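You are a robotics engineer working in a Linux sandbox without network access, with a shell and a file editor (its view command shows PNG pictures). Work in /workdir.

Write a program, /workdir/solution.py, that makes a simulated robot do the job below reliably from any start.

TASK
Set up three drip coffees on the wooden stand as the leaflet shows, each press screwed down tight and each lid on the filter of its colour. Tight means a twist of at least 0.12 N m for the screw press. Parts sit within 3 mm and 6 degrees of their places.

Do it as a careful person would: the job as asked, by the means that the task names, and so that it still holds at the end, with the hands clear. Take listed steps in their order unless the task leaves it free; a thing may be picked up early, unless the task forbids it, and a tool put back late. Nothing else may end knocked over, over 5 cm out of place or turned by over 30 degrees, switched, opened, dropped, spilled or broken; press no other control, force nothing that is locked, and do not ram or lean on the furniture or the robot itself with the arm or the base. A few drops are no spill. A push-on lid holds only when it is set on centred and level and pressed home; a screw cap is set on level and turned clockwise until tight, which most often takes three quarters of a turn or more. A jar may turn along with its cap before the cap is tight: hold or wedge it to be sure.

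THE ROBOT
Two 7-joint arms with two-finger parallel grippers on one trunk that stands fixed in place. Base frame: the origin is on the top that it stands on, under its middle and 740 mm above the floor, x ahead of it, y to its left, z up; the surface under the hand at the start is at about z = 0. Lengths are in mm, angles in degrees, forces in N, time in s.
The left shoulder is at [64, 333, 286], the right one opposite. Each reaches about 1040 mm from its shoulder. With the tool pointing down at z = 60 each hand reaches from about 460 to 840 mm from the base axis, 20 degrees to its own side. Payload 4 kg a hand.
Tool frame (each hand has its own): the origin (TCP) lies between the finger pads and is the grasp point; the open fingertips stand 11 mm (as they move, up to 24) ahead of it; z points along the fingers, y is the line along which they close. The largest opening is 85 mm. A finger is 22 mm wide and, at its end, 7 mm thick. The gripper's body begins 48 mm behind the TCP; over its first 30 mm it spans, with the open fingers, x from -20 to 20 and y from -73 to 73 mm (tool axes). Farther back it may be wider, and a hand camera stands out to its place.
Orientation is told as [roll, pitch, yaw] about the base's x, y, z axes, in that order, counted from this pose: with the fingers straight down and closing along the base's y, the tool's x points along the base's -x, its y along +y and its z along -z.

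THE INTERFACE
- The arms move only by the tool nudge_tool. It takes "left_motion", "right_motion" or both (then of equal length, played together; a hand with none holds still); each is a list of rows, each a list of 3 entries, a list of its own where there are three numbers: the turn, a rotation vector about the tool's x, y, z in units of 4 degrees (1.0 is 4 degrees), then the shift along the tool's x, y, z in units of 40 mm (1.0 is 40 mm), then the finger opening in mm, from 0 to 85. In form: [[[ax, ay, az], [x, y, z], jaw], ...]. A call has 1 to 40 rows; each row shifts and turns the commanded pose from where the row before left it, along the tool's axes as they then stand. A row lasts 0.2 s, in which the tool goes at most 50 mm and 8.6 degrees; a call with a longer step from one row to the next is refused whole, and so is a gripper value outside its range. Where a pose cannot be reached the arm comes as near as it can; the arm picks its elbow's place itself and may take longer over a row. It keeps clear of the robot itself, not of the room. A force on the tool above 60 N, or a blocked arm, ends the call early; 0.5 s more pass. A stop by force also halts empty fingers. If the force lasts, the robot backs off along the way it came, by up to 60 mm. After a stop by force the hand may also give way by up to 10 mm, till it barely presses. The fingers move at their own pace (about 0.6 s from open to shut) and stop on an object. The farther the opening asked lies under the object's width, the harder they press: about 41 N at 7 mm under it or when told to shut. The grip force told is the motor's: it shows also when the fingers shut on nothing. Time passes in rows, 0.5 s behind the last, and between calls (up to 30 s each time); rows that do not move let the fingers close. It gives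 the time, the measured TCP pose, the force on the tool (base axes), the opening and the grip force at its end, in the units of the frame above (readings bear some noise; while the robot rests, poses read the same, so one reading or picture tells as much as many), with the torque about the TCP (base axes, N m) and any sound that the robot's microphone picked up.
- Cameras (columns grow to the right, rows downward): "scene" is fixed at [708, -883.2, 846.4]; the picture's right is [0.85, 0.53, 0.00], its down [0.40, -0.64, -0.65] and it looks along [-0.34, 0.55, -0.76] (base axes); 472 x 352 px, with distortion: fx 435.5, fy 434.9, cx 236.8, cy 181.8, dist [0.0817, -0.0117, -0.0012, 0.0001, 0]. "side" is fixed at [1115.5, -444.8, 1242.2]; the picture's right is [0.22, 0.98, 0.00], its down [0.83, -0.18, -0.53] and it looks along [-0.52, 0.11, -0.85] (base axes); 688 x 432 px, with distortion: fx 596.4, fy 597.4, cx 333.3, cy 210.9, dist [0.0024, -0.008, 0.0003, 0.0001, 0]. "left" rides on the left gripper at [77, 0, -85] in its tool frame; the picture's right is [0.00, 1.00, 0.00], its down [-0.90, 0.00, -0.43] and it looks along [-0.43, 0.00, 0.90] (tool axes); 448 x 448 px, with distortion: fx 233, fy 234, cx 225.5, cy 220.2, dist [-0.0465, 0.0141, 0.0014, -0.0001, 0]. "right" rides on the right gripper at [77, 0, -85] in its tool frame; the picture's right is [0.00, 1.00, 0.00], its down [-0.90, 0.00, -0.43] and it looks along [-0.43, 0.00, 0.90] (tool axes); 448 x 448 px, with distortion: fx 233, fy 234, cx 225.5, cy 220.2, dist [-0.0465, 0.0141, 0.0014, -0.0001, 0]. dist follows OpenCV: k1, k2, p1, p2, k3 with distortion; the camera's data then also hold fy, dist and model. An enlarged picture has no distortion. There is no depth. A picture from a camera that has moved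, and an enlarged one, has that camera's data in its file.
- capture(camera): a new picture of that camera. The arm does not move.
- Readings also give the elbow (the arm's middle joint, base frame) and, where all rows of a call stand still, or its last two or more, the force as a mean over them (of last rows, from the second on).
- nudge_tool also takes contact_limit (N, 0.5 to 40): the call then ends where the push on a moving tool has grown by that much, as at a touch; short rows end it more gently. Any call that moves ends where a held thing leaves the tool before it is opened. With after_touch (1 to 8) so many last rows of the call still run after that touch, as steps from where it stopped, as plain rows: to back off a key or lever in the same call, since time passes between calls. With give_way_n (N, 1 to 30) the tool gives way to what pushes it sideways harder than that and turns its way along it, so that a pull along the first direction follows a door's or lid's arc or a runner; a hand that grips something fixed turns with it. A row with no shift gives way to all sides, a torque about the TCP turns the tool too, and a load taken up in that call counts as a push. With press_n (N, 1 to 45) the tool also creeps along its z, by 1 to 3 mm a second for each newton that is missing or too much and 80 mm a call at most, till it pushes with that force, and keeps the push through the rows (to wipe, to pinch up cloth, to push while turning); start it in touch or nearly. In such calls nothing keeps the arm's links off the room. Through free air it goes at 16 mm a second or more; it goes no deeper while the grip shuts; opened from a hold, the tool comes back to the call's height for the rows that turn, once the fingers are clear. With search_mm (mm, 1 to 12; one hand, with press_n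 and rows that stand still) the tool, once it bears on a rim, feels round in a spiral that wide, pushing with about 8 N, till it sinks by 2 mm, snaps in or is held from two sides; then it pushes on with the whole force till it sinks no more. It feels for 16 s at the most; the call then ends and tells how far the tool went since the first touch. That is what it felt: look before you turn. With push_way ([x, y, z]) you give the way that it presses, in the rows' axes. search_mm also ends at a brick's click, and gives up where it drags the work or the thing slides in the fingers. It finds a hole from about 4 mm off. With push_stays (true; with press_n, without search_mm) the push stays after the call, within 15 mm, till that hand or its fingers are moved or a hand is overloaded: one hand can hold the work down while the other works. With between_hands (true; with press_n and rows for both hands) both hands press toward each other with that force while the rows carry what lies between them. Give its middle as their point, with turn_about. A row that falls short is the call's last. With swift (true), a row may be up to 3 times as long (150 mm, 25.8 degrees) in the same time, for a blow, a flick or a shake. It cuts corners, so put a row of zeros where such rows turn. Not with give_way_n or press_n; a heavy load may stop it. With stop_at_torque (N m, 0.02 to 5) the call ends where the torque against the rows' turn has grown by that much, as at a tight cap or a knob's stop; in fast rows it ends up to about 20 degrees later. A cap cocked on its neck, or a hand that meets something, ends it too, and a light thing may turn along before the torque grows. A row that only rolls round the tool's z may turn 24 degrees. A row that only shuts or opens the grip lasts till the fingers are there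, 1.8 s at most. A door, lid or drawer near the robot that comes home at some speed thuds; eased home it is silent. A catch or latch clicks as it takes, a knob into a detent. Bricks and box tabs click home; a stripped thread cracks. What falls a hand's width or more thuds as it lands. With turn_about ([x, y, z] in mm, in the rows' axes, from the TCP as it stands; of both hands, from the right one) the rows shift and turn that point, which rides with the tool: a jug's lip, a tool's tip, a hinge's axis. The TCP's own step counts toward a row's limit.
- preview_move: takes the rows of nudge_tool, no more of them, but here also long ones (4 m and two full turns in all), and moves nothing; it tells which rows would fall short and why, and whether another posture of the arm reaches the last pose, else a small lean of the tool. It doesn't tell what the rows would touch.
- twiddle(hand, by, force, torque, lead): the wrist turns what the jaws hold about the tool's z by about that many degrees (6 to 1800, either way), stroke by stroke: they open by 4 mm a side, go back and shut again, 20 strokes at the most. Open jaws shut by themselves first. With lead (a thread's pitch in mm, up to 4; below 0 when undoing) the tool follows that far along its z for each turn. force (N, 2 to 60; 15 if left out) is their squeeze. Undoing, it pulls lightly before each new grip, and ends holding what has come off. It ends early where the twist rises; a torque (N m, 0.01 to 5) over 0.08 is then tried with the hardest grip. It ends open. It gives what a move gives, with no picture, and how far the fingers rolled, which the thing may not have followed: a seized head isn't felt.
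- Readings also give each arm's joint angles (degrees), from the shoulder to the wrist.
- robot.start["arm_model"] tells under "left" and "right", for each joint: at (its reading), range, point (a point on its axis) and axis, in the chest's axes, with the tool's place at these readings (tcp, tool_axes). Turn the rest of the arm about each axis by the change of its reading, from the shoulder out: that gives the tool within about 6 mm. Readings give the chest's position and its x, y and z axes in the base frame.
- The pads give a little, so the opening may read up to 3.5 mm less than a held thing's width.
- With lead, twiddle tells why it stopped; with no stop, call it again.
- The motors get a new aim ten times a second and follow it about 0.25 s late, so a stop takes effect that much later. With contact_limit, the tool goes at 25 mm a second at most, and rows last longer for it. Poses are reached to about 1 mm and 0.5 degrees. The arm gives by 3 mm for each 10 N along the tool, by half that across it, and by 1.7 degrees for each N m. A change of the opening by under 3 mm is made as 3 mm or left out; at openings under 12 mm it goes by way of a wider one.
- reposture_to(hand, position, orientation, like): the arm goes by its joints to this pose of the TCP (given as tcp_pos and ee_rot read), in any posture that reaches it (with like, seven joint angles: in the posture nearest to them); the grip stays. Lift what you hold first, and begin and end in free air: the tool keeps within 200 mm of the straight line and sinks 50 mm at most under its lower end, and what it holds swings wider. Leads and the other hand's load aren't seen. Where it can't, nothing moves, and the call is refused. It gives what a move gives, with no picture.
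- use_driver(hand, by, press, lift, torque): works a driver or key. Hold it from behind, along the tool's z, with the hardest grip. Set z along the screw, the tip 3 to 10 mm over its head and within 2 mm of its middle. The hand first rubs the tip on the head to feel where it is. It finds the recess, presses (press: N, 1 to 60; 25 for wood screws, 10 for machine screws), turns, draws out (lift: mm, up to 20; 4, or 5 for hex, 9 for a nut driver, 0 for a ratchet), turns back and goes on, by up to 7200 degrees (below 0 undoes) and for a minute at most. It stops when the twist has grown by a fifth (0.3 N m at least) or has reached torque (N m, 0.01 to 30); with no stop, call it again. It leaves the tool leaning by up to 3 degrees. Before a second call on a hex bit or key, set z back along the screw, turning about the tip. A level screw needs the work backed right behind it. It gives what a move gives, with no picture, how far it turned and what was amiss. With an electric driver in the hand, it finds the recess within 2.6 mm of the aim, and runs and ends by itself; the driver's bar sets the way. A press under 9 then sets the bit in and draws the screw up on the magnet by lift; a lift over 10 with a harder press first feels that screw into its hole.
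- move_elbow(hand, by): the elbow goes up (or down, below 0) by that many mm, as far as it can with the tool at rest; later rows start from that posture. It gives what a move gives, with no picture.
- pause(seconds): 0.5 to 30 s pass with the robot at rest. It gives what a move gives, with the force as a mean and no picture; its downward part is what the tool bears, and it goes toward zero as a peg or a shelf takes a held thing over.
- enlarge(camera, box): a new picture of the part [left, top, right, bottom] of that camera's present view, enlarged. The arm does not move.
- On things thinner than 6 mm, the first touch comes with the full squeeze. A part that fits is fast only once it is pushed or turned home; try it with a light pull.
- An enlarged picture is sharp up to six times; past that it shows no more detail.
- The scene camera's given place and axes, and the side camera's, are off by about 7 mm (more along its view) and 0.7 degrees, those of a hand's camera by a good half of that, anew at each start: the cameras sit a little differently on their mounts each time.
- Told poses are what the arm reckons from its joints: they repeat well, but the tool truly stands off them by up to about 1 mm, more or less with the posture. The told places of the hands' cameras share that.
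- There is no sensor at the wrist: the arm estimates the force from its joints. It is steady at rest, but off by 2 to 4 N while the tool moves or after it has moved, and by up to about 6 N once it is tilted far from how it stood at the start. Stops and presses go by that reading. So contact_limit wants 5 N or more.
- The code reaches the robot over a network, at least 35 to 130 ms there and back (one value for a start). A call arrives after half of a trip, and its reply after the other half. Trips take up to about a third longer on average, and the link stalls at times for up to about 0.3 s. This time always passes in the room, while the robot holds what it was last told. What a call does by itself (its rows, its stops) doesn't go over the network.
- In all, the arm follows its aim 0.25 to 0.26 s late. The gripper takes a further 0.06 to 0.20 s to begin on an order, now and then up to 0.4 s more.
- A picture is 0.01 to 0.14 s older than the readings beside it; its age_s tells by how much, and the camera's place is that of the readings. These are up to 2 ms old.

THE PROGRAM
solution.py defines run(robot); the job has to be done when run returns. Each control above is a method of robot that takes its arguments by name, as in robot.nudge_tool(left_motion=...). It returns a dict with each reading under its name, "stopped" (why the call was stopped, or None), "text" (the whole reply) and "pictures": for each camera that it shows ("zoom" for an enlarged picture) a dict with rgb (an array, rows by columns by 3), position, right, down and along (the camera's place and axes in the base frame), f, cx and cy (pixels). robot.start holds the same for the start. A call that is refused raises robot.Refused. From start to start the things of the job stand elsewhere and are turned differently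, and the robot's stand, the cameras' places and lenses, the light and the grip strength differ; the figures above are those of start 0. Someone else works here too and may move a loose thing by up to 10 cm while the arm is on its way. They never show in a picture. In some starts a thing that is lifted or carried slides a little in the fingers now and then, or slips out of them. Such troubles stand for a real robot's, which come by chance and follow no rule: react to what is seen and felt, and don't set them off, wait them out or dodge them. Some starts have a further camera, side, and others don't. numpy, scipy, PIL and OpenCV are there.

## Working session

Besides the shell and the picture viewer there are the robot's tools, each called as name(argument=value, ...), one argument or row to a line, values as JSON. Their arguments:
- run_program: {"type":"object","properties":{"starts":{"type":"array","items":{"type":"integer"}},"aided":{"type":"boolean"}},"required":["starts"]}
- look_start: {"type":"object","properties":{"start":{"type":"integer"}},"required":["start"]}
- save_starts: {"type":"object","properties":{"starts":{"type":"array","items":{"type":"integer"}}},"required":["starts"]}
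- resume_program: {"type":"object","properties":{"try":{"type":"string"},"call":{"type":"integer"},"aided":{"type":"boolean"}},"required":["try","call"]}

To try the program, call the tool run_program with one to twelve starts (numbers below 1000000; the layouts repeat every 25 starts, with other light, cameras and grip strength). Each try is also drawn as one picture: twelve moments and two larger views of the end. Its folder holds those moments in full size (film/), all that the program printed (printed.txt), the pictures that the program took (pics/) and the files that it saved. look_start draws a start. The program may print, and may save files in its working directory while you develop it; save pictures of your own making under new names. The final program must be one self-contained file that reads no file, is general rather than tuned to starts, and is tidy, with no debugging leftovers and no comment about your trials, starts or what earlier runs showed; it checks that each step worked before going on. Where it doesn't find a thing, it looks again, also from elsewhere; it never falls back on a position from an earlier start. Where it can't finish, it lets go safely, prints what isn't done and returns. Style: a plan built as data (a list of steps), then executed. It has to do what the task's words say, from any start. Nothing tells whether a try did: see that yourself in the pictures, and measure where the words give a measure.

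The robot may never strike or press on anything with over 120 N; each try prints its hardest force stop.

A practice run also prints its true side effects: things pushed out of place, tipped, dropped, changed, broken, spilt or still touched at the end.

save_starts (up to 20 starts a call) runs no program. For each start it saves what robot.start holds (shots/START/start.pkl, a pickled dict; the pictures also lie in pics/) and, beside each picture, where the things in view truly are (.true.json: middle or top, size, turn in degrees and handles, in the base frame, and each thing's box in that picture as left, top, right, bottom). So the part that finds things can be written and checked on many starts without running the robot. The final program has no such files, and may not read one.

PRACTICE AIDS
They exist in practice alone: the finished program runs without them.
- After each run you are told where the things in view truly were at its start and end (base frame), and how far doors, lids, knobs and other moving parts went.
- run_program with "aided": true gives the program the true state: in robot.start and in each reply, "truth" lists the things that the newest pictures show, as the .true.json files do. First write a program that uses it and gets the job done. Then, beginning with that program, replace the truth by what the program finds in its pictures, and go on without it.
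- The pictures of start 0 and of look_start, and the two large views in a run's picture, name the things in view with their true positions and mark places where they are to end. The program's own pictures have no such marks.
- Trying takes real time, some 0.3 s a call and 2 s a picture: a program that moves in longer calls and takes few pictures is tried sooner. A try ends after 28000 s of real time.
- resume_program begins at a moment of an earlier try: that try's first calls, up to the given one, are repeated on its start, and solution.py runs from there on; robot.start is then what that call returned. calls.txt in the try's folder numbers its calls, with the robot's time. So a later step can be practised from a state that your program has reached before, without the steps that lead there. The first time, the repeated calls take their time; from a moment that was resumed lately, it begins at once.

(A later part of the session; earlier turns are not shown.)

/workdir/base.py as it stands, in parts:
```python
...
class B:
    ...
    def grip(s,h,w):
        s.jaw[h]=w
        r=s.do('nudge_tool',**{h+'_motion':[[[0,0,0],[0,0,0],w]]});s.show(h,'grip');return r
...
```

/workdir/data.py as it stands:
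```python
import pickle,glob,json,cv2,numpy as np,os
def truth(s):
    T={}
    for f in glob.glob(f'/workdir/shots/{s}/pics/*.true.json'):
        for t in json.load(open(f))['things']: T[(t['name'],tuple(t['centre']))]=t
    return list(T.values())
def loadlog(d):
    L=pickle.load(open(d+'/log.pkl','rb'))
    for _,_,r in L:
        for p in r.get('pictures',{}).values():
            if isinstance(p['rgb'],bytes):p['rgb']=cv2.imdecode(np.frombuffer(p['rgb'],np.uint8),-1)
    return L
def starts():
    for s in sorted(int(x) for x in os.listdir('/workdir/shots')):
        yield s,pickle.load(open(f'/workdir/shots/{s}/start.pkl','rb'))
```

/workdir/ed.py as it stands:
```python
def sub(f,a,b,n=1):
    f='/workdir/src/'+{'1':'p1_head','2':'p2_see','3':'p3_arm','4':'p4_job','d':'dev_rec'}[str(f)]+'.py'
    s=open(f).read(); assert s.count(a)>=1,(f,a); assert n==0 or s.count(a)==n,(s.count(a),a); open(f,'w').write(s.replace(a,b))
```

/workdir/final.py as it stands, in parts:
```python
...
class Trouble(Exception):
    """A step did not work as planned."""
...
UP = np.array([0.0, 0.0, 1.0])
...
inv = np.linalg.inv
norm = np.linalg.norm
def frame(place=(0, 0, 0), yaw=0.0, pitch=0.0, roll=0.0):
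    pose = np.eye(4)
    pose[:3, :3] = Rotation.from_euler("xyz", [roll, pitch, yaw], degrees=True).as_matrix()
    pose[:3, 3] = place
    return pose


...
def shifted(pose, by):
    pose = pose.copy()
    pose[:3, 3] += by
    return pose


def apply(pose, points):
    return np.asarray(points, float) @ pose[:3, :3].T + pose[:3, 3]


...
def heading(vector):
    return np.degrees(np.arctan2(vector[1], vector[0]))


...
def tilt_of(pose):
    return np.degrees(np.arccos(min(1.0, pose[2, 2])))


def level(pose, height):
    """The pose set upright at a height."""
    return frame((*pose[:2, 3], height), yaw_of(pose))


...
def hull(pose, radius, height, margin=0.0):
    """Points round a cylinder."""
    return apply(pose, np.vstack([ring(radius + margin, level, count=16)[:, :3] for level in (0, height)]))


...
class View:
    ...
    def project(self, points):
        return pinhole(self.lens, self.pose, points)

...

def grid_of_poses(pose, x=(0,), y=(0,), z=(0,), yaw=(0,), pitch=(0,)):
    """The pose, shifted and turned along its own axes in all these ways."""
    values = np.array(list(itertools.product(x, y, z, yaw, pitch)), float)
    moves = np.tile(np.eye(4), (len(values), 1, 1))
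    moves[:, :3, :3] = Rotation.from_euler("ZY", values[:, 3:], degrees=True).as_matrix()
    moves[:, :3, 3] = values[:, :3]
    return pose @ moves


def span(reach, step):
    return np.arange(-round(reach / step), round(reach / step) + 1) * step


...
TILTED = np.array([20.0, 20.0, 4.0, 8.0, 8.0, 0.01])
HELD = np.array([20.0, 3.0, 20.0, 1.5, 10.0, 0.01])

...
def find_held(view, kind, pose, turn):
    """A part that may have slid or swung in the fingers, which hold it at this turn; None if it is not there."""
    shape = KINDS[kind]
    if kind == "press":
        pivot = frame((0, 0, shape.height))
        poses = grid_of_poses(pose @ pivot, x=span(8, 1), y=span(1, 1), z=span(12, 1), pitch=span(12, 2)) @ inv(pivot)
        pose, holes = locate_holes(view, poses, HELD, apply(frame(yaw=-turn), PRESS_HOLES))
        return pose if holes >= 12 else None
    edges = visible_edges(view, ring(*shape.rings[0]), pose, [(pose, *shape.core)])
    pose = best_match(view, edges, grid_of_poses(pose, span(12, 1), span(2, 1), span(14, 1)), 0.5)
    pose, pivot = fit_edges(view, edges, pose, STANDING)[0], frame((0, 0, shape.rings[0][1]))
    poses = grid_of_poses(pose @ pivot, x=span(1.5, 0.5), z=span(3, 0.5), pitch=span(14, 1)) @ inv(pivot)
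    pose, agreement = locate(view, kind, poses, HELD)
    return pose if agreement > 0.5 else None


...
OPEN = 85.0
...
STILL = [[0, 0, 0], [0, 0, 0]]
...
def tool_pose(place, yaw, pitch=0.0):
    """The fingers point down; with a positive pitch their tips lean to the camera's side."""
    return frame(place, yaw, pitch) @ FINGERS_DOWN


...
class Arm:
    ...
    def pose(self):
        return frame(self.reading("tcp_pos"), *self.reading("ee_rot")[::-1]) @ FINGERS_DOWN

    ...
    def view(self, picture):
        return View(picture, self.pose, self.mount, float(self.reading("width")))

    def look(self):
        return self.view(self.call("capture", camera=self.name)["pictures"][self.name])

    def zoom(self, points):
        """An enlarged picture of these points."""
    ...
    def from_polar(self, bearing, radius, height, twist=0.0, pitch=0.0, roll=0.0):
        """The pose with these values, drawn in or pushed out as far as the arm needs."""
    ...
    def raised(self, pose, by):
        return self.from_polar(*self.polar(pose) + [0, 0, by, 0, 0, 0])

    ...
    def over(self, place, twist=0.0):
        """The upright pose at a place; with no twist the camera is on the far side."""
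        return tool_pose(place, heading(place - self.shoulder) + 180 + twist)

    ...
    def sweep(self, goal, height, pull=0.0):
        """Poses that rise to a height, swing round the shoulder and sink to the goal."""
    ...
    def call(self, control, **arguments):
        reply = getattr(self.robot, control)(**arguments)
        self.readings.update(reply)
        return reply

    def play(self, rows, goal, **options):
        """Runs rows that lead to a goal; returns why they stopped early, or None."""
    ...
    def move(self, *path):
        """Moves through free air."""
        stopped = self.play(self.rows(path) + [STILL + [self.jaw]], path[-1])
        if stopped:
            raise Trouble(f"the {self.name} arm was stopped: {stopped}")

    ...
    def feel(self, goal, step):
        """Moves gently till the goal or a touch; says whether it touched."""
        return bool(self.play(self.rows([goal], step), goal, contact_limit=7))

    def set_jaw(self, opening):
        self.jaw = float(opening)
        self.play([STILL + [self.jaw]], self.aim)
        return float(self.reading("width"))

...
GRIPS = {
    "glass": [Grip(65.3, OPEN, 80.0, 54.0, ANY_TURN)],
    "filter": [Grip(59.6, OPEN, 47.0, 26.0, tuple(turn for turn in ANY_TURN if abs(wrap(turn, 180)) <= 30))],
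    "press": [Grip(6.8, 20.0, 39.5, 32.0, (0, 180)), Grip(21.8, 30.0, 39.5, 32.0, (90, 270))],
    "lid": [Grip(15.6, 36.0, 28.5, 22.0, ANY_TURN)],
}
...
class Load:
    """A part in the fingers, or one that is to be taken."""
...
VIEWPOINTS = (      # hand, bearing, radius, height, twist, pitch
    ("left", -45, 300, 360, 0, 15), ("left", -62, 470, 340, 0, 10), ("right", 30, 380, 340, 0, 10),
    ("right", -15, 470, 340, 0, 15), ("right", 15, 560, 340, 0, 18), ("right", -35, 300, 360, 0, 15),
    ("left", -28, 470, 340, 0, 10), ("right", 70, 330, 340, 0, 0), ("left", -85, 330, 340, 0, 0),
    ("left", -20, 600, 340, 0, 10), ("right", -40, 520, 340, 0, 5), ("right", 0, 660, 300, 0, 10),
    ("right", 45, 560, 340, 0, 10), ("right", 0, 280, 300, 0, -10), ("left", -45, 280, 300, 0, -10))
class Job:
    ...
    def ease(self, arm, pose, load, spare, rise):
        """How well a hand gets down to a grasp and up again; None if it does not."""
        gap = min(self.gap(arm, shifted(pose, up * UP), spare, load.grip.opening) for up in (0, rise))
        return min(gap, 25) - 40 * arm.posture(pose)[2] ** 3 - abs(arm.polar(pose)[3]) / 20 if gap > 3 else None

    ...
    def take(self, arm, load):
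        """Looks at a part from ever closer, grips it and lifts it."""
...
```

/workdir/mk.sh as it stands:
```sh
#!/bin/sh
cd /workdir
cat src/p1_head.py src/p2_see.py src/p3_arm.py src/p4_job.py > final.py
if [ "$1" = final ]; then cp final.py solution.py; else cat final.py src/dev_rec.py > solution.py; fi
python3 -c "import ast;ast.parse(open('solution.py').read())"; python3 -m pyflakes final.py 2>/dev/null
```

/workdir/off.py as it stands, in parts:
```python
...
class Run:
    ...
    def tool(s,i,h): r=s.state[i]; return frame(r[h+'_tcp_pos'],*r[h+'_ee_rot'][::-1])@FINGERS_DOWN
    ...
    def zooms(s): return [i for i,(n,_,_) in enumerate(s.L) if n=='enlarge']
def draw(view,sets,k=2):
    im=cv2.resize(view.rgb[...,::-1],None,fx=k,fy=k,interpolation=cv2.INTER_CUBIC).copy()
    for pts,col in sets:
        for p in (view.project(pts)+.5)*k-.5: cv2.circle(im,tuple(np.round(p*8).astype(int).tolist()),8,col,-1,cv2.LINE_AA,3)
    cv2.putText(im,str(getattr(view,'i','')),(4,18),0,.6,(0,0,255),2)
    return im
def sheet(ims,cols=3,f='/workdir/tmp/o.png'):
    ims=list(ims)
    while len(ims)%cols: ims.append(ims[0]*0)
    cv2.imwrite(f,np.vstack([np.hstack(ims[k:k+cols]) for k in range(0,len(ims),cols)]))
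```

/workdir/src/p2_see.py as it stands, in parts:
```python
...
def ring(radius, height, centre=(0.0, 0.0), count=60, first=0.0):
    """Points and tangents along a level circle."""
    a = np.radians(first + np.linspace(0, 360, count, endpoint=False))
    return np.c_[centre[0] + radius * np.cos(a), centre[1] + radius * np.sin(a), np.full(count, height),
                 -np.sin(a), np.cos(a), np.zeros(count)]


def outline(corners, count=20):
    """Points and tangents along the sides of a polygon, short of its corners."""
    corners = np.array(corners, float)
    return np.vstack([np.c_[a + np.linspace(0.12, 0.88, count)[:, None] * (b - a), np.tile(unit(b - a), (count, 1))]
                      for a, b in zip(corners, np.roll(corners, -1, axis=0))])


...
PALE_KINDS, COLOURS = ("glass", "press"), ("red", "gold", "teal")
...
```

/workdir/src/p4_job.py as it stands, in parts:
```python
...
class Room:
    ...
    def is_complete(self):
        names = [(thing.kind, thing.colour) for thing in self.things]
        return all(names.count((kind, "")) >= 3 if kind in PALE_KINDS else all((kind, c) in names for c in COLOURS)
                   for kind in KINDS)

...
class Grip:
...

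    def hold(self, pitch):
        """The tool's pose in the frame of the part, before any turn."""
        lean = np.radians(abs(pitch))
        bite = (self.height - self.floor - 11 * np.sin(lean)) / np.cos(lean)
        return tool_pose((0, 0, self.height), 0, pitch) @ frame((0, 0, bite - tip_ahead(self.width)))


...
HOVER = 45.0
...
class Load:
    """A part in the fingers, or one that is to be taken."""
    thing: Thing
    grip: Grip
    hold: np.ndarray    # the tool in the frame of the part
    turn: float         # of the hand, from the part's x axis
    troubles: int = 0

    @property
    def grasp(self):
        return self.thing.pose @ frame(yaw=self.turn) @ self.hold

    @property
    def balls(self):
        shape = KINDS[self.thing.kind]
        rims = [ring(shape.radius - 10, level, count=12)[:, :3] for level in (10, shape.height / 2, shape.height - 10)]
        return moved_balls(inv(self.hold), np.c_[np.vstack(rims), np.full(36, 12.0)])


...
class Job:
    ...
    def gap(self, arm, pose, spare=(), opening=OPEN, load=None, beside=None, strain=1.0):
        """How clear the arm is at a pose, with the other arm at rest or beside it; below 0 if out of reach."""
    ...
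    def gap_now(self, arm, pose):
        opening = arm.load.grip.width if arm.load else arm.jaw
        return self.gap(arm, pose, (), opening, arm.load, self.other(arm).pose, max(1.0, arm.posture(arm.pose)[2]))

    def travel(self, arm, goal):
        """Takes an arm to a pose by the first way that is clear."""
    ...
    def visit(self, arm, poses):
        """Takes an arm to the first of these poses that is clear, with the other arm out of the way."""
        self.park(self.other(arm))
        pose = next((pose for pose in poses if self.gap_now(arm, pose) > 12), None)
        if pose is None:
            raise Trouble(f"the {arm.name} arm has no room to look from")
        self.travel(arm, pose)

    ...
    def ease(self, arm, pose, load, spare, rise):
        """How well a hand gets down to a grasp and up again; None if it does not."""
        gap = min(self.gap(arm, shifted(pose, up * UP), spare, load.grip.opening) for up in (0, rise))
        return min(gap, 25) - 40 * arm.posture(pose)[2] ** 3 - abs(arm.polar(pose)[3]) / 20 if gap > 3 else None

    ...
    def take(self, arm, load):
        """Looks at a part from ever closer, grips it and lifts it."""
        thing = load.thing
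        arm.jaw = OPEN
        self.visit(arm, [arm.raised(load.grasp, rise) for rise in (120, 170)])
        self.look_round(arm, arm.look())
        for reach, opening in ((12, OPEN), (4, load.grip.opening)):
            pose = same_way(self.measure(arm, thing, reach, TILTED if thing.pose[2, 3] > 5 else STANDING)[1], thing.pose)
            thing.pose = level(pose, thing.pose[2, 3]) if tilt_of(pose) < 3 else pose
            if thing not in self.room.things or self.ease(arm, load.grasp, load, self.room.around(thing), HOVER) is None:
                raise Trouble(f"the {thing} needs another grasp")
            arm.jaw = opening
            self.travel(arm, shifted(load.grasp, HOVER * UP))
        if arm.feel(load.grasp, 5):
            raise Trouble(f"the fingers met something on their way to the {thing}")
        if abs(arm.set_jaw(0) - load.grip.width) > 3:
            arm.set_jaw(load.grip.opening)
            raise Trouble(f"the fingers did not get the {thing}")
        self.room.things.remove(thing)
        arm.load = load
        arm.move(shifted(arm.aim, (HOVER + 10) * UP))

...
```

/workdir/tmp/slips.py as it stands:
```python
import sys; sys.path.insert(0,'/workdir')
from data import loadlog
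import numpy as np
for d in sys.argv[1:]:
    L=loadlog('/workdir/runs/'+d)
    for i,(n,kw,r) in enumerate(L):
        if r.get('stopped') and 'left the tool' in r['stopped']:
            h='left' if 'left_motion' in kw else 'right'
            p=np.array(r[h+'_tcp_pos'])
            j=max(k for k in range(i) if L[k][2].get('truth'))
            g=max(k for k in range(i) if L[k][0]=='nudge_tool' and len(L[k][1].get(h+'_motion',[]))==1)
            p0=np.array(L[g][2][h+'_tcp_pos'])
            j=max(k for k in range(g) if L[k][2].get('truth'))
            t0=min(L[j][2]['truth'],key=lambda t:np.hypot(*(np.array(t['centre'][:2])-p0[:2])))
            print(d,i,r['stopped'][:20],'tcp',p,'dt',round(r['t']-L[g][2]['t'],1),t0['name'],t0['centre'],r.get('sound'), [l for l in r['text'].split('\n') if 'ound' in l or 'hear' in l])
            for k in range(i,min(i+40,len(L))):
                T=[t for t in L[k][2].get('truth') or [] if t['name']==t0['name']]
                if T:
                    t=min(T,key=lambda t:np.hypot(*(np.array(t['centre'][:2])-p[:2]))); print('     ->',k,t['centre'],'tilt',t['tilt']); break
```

```bash
cd /workdir
cp -r src src_024 && python3 - <<'E'
from ed import sub
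# ways
sub(3,'''        corners = [first, first.copy(), (first + last) / 2, last.copy(), last]
        for corner in corners[1:4]:
            corner[2] = max(height, first[2], last[2])
        corners[2][1] -= pull
''','''        corners = [first, first.copy(), (first + last) / 2, last.copy(), last]
        corners[2][1:3] = corners[2][1] - pull, min(first[2], last[2])
        for corner in corners[1:4]:
            corner[2] = max(height, corner[2])
''')
sub(3,'"""Poses that rise to a height, swing round the shoulder and sink to the goal."""','"""Poses that swing round the shoulder to a goal, at least so high and drawn in halfway by so much."""')
sub(3,'''        """Moves through free air."""
        stopped = self.play(self.rows(path) + [STILL + [self.jaw]], path[-1])
''','''        """Moves through free air, and gently with a part in the fingers."""
        rows = self.rows(path, 16.0, 7.0) if self.load else self.rows(path)
        stopped = self.play(rows + [STILL + [self.jaw]], path[-1])
''')
sub(4,'''        lowest = 200 if self.room.is_complete() else 340
        ways += [arm.sweep(goal, lowest + rise, pull) for pull in (0, 120, 240) for rise in (0, 60, 130, 200)]
''','''        lowest = 340 if self.room.leaflet is None else 0 if arm.load else 130
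        ways += [arm.sweep(goal, height, pull) for height in WAY_HEIGHTS if height >= lowest for pull in (0, 120, -120, 240)]
''')
sub(4,'''

class Job:''','''
WAY_HEIGHTS = (0, 130, 165, 200, 240, 290, 340, 400, 470)


class Job:''')
sub(4,'''        pose = next((pose for pose in poses if self.gap_now(arm, pose) > 12), None)
        if pose is None:
            raise Trouble(f"the {arm.name} arm has no room to look from")
''','''        pose = max(poses, key=lambda pose: min(self.gap_now(arm, pose), 12))
        if self.gap_now(arm, pose) < 3:
            raise Trouble(f"the {arm.name} arm has no room to look from")
''')
sub(4,'''        arm.jaw = OPEN
        self.visit(arm, [arm.raised(load.grasp, rise) for rise in (120, 170)])
''','''        arm.jaw = load.grip.opening
        self.visit(arm, [arm.raised(load.grasp, rise) for rise in (120, 170, 80, HOVER)])
        arm.set_jaw(OPEN if self.gap(arm, arm.pose) > 3 else arm.jaw)
''')
sub(4,'''        for reach, opening in ((12, OPEN), (4, load.grip.opening)):
''','''        for reach in (12, 4):
''')
sub(4,'''            arm.jaw = opening
            self.travel(arm, shifted(load.grasp, HOVER * UP))
''','''            self.travel(arm, shifted(load.grasp, HOVER * UP))
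''') if 0 else None
E
grep -n "arm.jaw = opening" -B8 -A3 src/p4_job.py
```

```text
366-        self.visit(arm, [arm.raised(load.grasp, rise) for rise in (120, 170, 80, HOVER)])
367-        arm.set_jaw(OPEN if self.gap(arm, arm.pose) > 3 else arm.jaw)
368-        self.look_round(arm, arm.look())
369-        for reach in (12, 4):
370-            pose = same_way(self.measure(arm, thing, reach, TILTED if thing.pose[2, 3] > 5 else STANDING)[1], thing.pose)
371-            thing.pose = level(pose, thing.pose[2, 3]) if tilt_of(pose) < 3 else pose
372-            if thing not in self.room.things or self.ease(arm, load.grasp, load, self.room.around(thing), HOVER) is None:
373-                raise Trouble(f"the {thing} needs another grasp")
374:            arm.jaw = opening
375-            self.travel(arm, shifted(load.grasp, HOVER * UP))
376-        if arm.feel(load.grasp, 5):
377-            raise Trouble(f"the fingers met something on their way to the {thing}")
```

```bash
cd /workdir && python3 - <<'E'
from ed import sub
sub(4,'''        arm.jaw = load.grip.opening
        self.visit(arm, [arm.raised(load.grasp, rise) for rise in (120, 170, 80, HOVER)])
        arm.set_jaw(OPEN if self.gap(arm, arm.pose) > 3 else arm.jaw)
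''','''        arm.jaw = OPEN
        self.visit(arm, [arm.raised(load.grasp, rise) for rise in (120, 170, 80)])
''')
sub(4,'''        for reach in (12, 4):
''','''        for reach, opening in ((12, OPEN), (4, load.grip.opening)):
''')
sub(4,'''        if abs(arm.set_jaw(0) - load.grip.width) > 3:''','''        if abs(arm.set_jaw(load.grip.shut) - load.grip.width) > 3:''')
sub(4,'''    def hold(self, pitch):''','''    @property
    def shut(self):
        """The opening that gives the full force, yet does not bat at a part that falls out."""
        return self.width - 10 if self.width > 25 else 0

    def hold(self, pitch):''')
sub(4,'''        gap = min(self.gap(arm, shifted(pose, up * UP), spare, load.grip.opening) for up in (0, rise))
''','''        gap = min(self.gap(arm, there, spare, load.grip.opening) for there in (pose, shifted(pose, rise * UP), arm.raised(pose, 120)))
''')
# roll of held parts
sub(2,'''def grid_of_poses(pose, x=(0,), y=(0,), z=(0,), yaw=(0,), pitch=(0,)):''','''def grid_of_poses(pose, x=(0,), y=(0,), z=(0,), yaw=(0,), pitch=(0,), roll=(0,)):''')
sub(2,'''itertools.product(x, y, z, yaw, pitch)), float)''','''itertools.product(x, y, z, yaw, pitch, roll)), float)''')
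sub(2,'''from_euler("ZY", values''','''from_euler("ZYX", values''')
sub(2,'''HELD = np.array([20.0, 3.0, 20.0, 1.5, 10.0, 0.01])''','''HELD = np.array([20.0, 3.0, 20.0, 3.0, 10.0, 0.01])''')
sub(2,'''grid_of_poses(pose, span(12, 1), span(2, 1), span(14, 1)), 0.5)''','''grid_of_poses(pose, span(12, 1), span(5, 1), span(14, 1)), 0.5)''')
sub(2,'''z=span(3, 0.5), pitch=span(14, 1)) @''','''z=span(3, 0.5), pitch=span(14, 1), roll=span(5, 1)) @''')
E
./mk.sh; cat tmp/held.py
```

```text
import sys,time; sys.path.insert(0,'/workdir')
from off import *
FIX={('022_start6', 'left'):[-0.05,0.03,1.35,0.13,-0.04,0.07],('022_start6', 'right'):[ 0.23,0.08,1.01,0.06,-0.09,0.03],('022_start3', 'left'):[ 0.29,0.43,1.53,0.2,-0.06,-0.08],('022_start3', 'right'):[ 0.12,-0.29,1.27,-0.01,-0.05,-0.03]}
ims=[]
for d in('022_start6','022_start3'):
  R=Run(d)
  for h in R.corr: R.corr[h]=R.corr[h]@small_move(np.array(FIX[d,h]))
  for i in R.zooms():
    v=R.view(i)
    if not v.held: continue
    for t in v.truth:
        k=kind_of(t['name'])
        if k not in('glass','filter'): continue
        P=true_pose(t)
        if apart(P,v.tool)>15 or v.tool[2,3]-P[2,3]>90 or norm(v.project(apply(P,[0,0,30]))-224)>90 or abs(v.opening-GRIPS[k][0].width)>3: continue
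        G=GRIPS[k][0]; pitch=min(PITCHES,key=lambda p:tilt_of(v.tool@inv(G.hold(p)))); nom=v.tool@inv(G.hold(pitch)); pv=frame((0,0,G.height)); out=[]
        for off in((0,0,0),(3,6,0),(-4,3,7)):
            st=nom@pv@frame((off[0],0,off[1]),pitch=off[2])@inv(pv)
            p=find_held(v,k,st,0); a=p is not None; p=p if a else st
            out.append(f"{(inv(nom)@p)[:3,3].round(1)} {tilt_of(p):.1f} {'' if a else 'NONE'}")
            if k=='glass' and off==(0,0,0) and a<.6: ims.append(draw(v,[(apply(p,visible_edges(v,KINDS[k].edges,p)[:,:3]),(0,0,255))],1))
        print(d[-1],i,k,v.hand[0],'true',(inv(nom)@P)[:3,3].round(0),t['tilt'],*out)
if ims: sheet(ims[:6])
```

```bash
cd /workdir && cat > tmp/held2.py <<'E'
import sys,time; sys.path.insert(0,'/workdir')
from off import *
np.set_printoptions(precision=1,suppress=True)
R=Run('024_start9')
for i in (95,101,107,132):
    v=R.view(i); nom=v.tool@inv(GRIPS['glass'][0].hold(0)); t0=time.time()
    p=find_held(v,'glass',nom,0)
    print(i,None if p is None else (apply(p,[0,0,42.6]),tilt_of(p)),[(t['centre'],t['tilt']) for t in v.truth if 'glass' in t['name'] and t['centre'][2]>60],round(time.time()-t0,1))
E
python3 tmp/held2.py
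cat > exp_lay.py <<'E'

# ---- experiment: lay parts down and picture them
def lay(job, kind, lean, pitch, k=0):
    arm=job.arms['right']
    things=[t for t in job.room.things if t.kind==kind and not hasattr(t,'laid')]
    best=[]
    for thing in things:
        grip=GRIPS[kind][0]
        for turn in grip.turns:
            load=Load(thing,grip,grip.hold(pitch),turn)
            e=job.ease(arm,load.grasp,load,[thing],55)
            if e is None: continue
            for tw in (0,30,-30,60,-60):
              for z in (62,80):
                goal=tool_pose((*thing.pose[:2,3],z),heading(thing.pose[:3,3]-arm.shoulder)+180+tw,lean)
                g=job.gap(arm,goal,[thing],grip.opening)
                if g>12: best.append((e+min(g,25)-z/3,load,goal))
    if not best: print('cannot lay',kind); return
    _,load,goal=max(best,key=lambda b:b[0])
    job.take(arm,load)
    job.travel(arm,shifted(goal,40*UP)); arm.feel(goal,5)
    arm.set_jaw(OPEN); thing=load.thing; arm.load=None
    thing.pose=level(goal,0); thing.laid=1; job.room.things.append(thing)
    arm.move(shifted(arm.aim,110*UP))
    for tw,h in ((0,250),(60,150),(-60,110)):
        job.visit(arm,[arm.over(thing.pose[:3,3]+h*UP,tw+t)@frame((-77,0,0)) for t in (0,30,-30,-60,60,90,-90)])
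        r=arm.call('capture',camera='right')
        T=sorted((t for t in r['truth'] if t['name'].endswith(kind)),key=lambda t:norm(np.array(t['centre'][:2])-thing.pose[:2,3]))
        if T:
            if tw==0: print(T[0])
            thing.pose=frame((*T[0]['centre'][:2],0))
            arm.zoom(hull(thing.pose,65,50))
def pics(job):
    for name,*values in VIEWPOINTS[:9]:
        arm=job.arms[name]
        try: job.visit(arm,[arm.from_polar(*values)]); arm.look()
        except Trouble: pass
PLAN=PLAN[:1]+PLAN[2:3]+[('lay '+a[0],i,lay,a) for i,a in enumerate([('glass',75,0),('filter',80,0),('press',85,0),('lid',85,-29),('glass',70,0),('filter',80,-8),('press',85,-15),('lid',90,-29)])]+[('pics',None,pics,())]
TRIES=2
E
cat final.py exp_lay.py src/dev_rec.py > solution.py
```

```text
95 (array([ 211.6, -133.3,   86.6]), np.float64(3.4200561241937417)) [([212.0, -133.0, 87.0], 3)] 0.6
101 (array([ 212.1, -132.6,   86.1]), np.float64(3.3717938290315637)) [([212.0, -133.0, 86.0], 3)] 0.5
107 (array([ 212.7, -131.7,   86.5]), np.float64(3.1769670172652194)) [([213.0, -132.0, 87.0], 3)] 0.5
132 (array([ 214.3, -131.2,   84.7]), np.float64(0.28325147708877974)) [([214.0, -131.0, 85.0], 0)] 0.6
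```

run_program(
  starts=[26,2,8],
  aided=true,
)

```text
start 26: the program ran to its end; ended at 260 s after 158 calls; force stops 0; side effects: none; picture: runs/025_start26/film.png
truly, at the start (base frame, mm): coffee stand middle [339.0, -184.0, 11.0], turned -46.0 degrees; milk glass middle [346.0, -4.0, 43.0], turned 64.0 degrees; red drip filter middle [200.0, 47.0, 30.0], turned 115.0 degrees; red filter lid middle [737.0, -272.0, 17.0], turned 58.0 degrees; milk glass middle [430.0, -109.0, 43.0], turned -96.0 degrees; gold drip filter middle [173.0, 199.0, 30.0], turned -45.0 degrees; gold filter lid middle [704.0, -452.0, 17.0], turned 154.0 degrees; milk glass middle [413.0, 73.0, 43.0], turned 139.0 degrees; teal drip filter middle [130.0, -178.0, 30.0], turned -118.0 degrees; teal filter lid middle [469.0, -472.0, 17.0], turned -106.0 degrees; screw press middle [527.0, -187.0, 23.0], turned -49.0 degrees; screw press middle [393.0, -381.0, 23.0], turned 142.0 degrees; screw press middle [541.0, -77.0, 23.0], turned 62.0 degrees; leaflet middle [589.0, 130.0, 133.0], turned -47.0 degrees
truly, at the end (base frame, mm): coffee stand middle [339.0, -184.0, 11.0], turned -46.0 degrees; milk glass middle [346.0, -4.0, 43.0], turned 64.0 degrees; red drip filter middle [109.0, 63.0, 30.0], turned 115.0 degrees; red filter lid middle [737.0, -272.0, 17.0], turned 58.0 degrees; milk glass middle [430.0, -109.0, 43.0], turned -96.0 degrees; gold drip filter middle [173.0, 199.0, 30.0], turned -45.0 degrees; gold filter lid middle [682.0, -447.0, 18.0], turned 33.0 degrees; milk glass middle [413.0, 73.0, 43.0], turned 139.0 degrees; teal drip filter middle [130.0, -178.0, 30.0], turned -118.0 degrees; teal filter lid middle [450.0, -470.0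, 17.0], turned -104.0 degrees; screw press middle [527.0, -187.0, 23.0], turned -49.0 degrees; screw press middle [393.0, -381.0, 23.0], turned 142.0 degrees; screw press middle [541.0, -77.0, 23.0], turned 62.0 degrees
calibrate the right camera: the red filter is not where it was
cannot lay glass
cannot lay filter
cannot lay press
lay lid: the right arm finds no clear way
{'name': 'gold filter lid', 'centre': [682.0, -447.0, 18.0], 'size': [65.0, 63.0, 34.0], 'yaw': 33.0, 'tilt': 136, 'foot_top_z': [-24.0, 60.0], 'handles': [[684.0, -454.0, 10.0]]}
cannot lay glass
cannot lay filter
cannot lay press
cannot lay lid
All three coffees are set up.

start 2: the program ran to its end; ended at 213 s after 150 calls; force stops 0; side effects: none; picture: runs/025_start2/film.png
truly, at the start (base frame, mm): coffee stand middle [360.0, -206.0, 11.0], turned -45.0 degrees; milk glass middle [439.0, -130.0, 43.0], turned -134.0 degrees; red drip filter middle [150.0, 98.0, 30.0], turned 29.0 degrees; red filter lid middle [800.0, -186.0, 17.0], turned 61.0 degrees; milk glass middle [483.0, -29.0, 43.0], turned 123.0 degrees; gold drip filter middle [359.0, 57.0, 30.0], turned -19.0 degrees; gold filter lid middle [578.0, -478.0, 17.0], turned -93.0 degrees; milk glass middle [300.0, -389.0, 43.0], turned -118.0 degrees; teal drip filter middle [151.0, -203.0, 30.0], turned 128.0 degrees; teal filter lid middle [552.0, -350.0, 17.0], turned 128.0 degrees; screw press middle [409.0, -414.0, 23.0], turned 31.0 degrees; screw press middle [647.0, -305.0, 23.0], turned -13.0 degrees; screw press middle [742.0, -426.0, 23.0], turned 116.0 degrees; leaflet middle [615.0, 87.0, 133.0], turned -45.0 degrees
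truly, at the end (base frame, mm): coffee stand middle [360.0, -206.0, 11.0], turned -45.0 degrees; milk glass middle [439.0, -130.0, 43.0], turned -134.0 degrees; red drip filter middle [189.0, 78.0, 30.0], turned 65.0 degrees; red filter lid middle [800.0, -186.0, 17.0], turned 61.0 degrees; milk glass middle [483.0, -29.0, 43.0], turned 123.0 degrees; gold drip filter middle [359.0, 57.0, 30.0], turned -19.0 degrees; gold filter lid middle [578.0, -478.0, 17.0], turned -93.0 degrees; milk glass middle [300.0, -389.0, 43.0], turned -118.0 degrees; teal drip filter middle [151.0, -203.0, 30.0], turned 128.0 degrees; teal filter lid middle [552.0, -350.0, 17.0], turned 128.0 degrees; screw press middle [409.0, -414.0, 23.0], turned 31.0 degrees; screw press middle [647.0, -305.0, 23.0], turned -13.0 degrees; screw press middle [726.0, -449.0, 18.0], turned 52.0 degrees
cannot lay glass
lay filter: the right arm finds no clear way
cannot lay filter
lay press: the press is not where it was
{'name': 'screw press', 'centre': [726.0, -449.0, 18.0], 'size': [52.0, 49.0, 46.0], 'yaw': 52.0, 'tilt': 109, 'foot_top_z': [-14.0, 50.0], 'handles': [[735.0, -438.0, 13.0]]}
cannot lay lid
cannot lay glass
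cannot lay filter
cannot lay press
cannot lay lid
All three coffees are set up.

start 8: the program ran to its end; ended at 207 s after 131 calls; force stops 0; side effects: none; picture: runs/025_start8/film.png
truly, at the start (base frame, mm): coffee stand middle [302.0, -123.0, 11.0], turned -45.0 degrees; milk glass middle [285.0, 71.0, 43.0], turned -42.0 degrees; red drip filter middle [161.0, 196.0, 30.0], turned 33.0 degrees; red filter lid middle [485.0, -486.0, 17.0], turned -130.0 degrees; milk glass middle [130.0, -193.0, 43.0], turned -37.0 degrees; gold drip filter middle [395.0, 19.0, 30.0], turned -108.0 degrees; gold filter lid middle [509.0, -277.0, 17.0], turned -130.0 degrees; milk glass middle [241.0, -433.0, 43.0], turned -126.0 degrees; teal drip filter middle [106.0, 86.0, 30.0], turned -132.0 degrees; teal filter lid middle [613.0, -227.0, 17.0], turned -165.0 degrees; screw press middle [271.0, -340.0, 23.0], turned -49.0 degrees; screw press middle [386.0, -360.0, 23.0], turned -74.0 degrees; screw press middle [765.0, -266.0, 23.0], turned -139.0 degrees; leaflet middle [577.0, 141.0, 133.0], turned -43.0 degrees
truly, at the end (base frame, mm): coffee stand middle [302.0, -123.0, 11.0], turned -45.0 degrees; milk glass middle [285.0, 71.0, 43.0], turned -42.0 degrees; red drip filter middle [161.0, 196.0, 30.0], turned 33.0 degrees; red filter lid middle [481.0, -478.0, 17.0], turned -124.0 degrees; milk glass middle [130.0, -193.0, 43.0], turned -37.0 degrees; gold drip filter middle [395.0, 19.0, 30.0], turned -108.0 degrees; gold filter lid middle [509.0, -277.0, 17.0], turned -130.0 degrees; milk glass middle [241.0, -433.0, 43.0], turned -126.0 degrees; teal drip filter middle [106.0, 86.0, 30.0], turned -132.0 degrees; teal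 filter lid middle [613.0, -227.0, 17.0], turned -165.0 degrees; screw press middle [271.0, -340.0, 23.0], turned -49.0 degrees; screw press middle [386.0, -360.0, 23.0], turned -74.0 degrees; screw press middle [760.0, -280.0, 18.0], turned -115.0 degrees; leaflet middle [577.0, 141.0, 133.0], turned -43.0 degrees
cannot lay glass
cannot lay filter
cannot lay press
lay lid: the right arm finds no clear way
cannot lay lid
cannot lay glass
cannot lay filter
{'name': 'screw press', 'centre': [760.0, -280.0, 18.0], 'size': [52.0, 49.0, 46.0], 'yaw': -115.0, 'tilt': 109, 'foot_top_z': [-14.0, 50.0], 'handles': [[766.0, -268.0, 13.0]]}
cannot lay lid
All three coffees are set up.
```

```bash
cd /workdir && cat > tmp/fallen_list.py <<'E'
import sys; sys.path.insert(0,'/workdir')
from off import *
ims=[]
for d in sys.argv[1:]:
    R=Run(d); n=0
    for i in R.zooms():
        v=R.view(i)
        for t in v.truth:
            if t['tilt']>60 and norm(v.project(np.array(t['centre']))-224)<60 and norm((v.pose[:3,3]-t['centre'])[:2])<(60 if d>'025' else 150) and n<3:
                ims.append(draw(v,[],1)); n+=1; print(d,i,t['name'],t['tilt'],(v.pose[:3,3]-t['centre']).round())
sheet(ims[:12],4)
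E
python3 tmp/fallen_list.py 025_start26 025_start2 025_start8 024_start4
```

```text
025_start26 110 gold filter lid 136 [ 18.  -5. 316.]
025_start26 114 gold filter lid 136 [ -6.  -3. 216.]
025_start26 118 gold filter lid 136 [  0.   6. 175.]
025_start2 102 screw press 109 [ 16.  18. 314.]
025_start2 106 screw press 109 [  2.  -2. 213.]
025_start2 110 screw press 109 [ -3.  -0. 174.]
025_start8 84 screw press 109 [  8.  18. 310.]
025_start8 88 screw press 109 [  1.  -2. 210.]
025_start8 92 screw press 109 [ -3.  -0. 171.]
```

View /workdir/tmp/o.png

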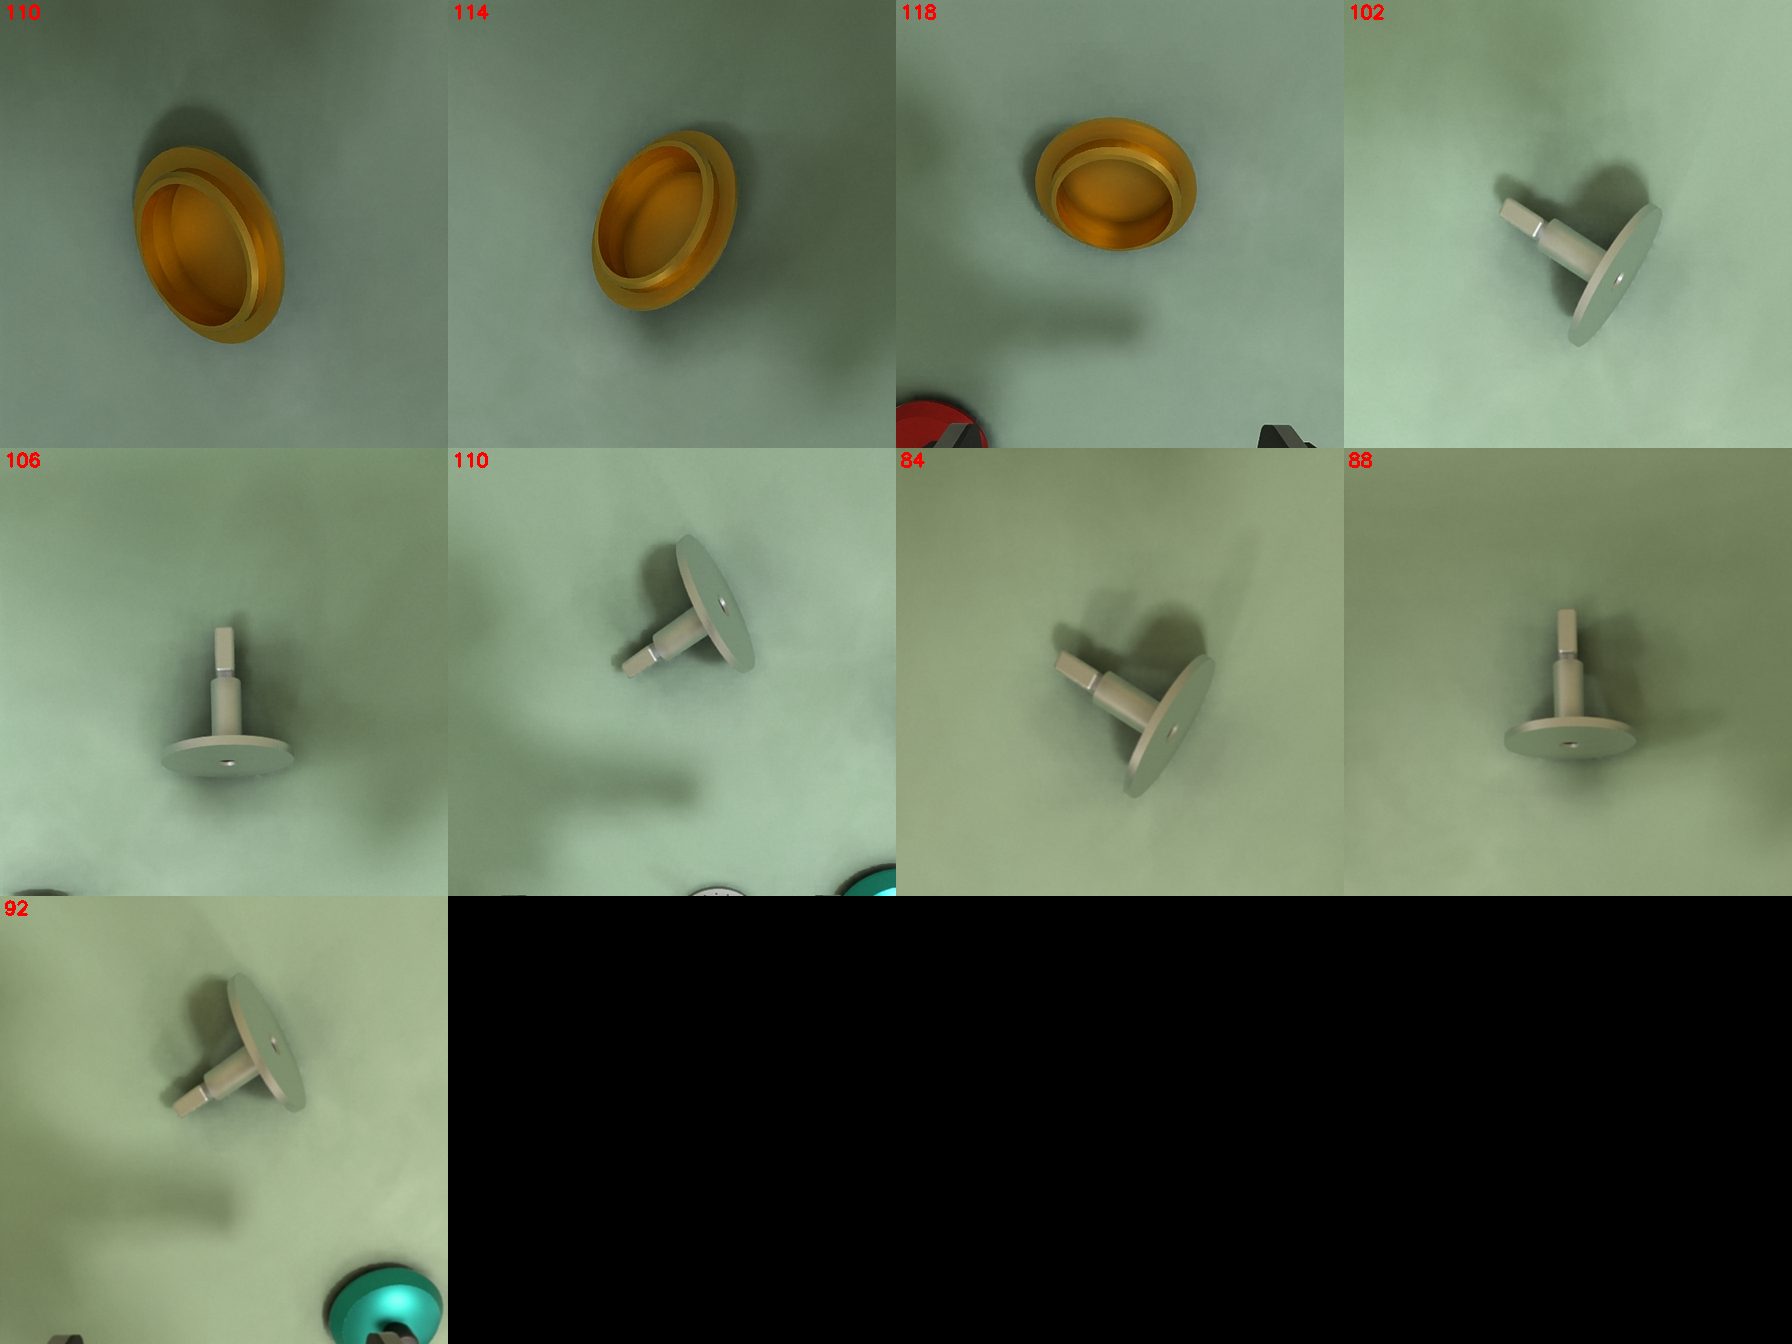

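```bash
cd /workdir && python3 - <<'E'
from ed import sub
sub(2,'''PALE_KINDS, COLOURS =''','''PALE_KINDS, COLOURS =''')
sub(2,'''STAND_HALF, STAND_TOP = ''','''
@dataclass(frozen=True)
class Lie:
    """How a kind of part lies when it has fallen over, and which of its edges then show from above."""
    tilt: float
    middle: float       # height of its middle over the table
    rings: tuple
    arcs: tuple         # rings of which only the upper half shows
    side: tuple         # (radius, height) at both ends of its outline

    @property
    def edges(self):
        (low, bottom), (high, top) = self.side
        sides = outline([(0, low, bottom), (0, high, top), (0, -high, top), (0, -low, bottom)])
        return np.vstack([sides[abs(sides[:, 5]) > 0.5], *(ring(*edge, count=40) for edge in self.rings),
                          *(ring(*edge, count=40)[11:30] for edge in self.arcs)])


LIES = {
    "glass": Lie(86.0, 30.0, ((33.0, 84.5),), ((24.7, 23.4), (23.6, 8.0), (27.1, 0.0)), ((27.3, 0.0), (33.0, 85.0))),
    "filter": Lie(105.0, 37.5, ((44.4, 6.0),), ((44.4, 8.3), (30.5, 59.5), (28.0, 0.0)), ((29.0, 12.0), (30.0, 45.0))),
    "press": Lie(112.0, 16.0, ((26.0, 0.0),), ((26.0, 3.0),), ((5.8, 10.0), (5.8, 30.0))),
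    "lid": Lie(136.0, 18.0, ((32.5, 6.0), (26.5, 0.0), (24.3, 0.0)), (), ((0.0, 0.0), (0.0, 0.0))),
}

STAND_HALF, STAND_TOP = ''')
E
sed -n '/^class Thing/,/^def hull/p' src/p2_see.py | head -3
```

```text
class Thing:
    kind: str
    colour: str
```

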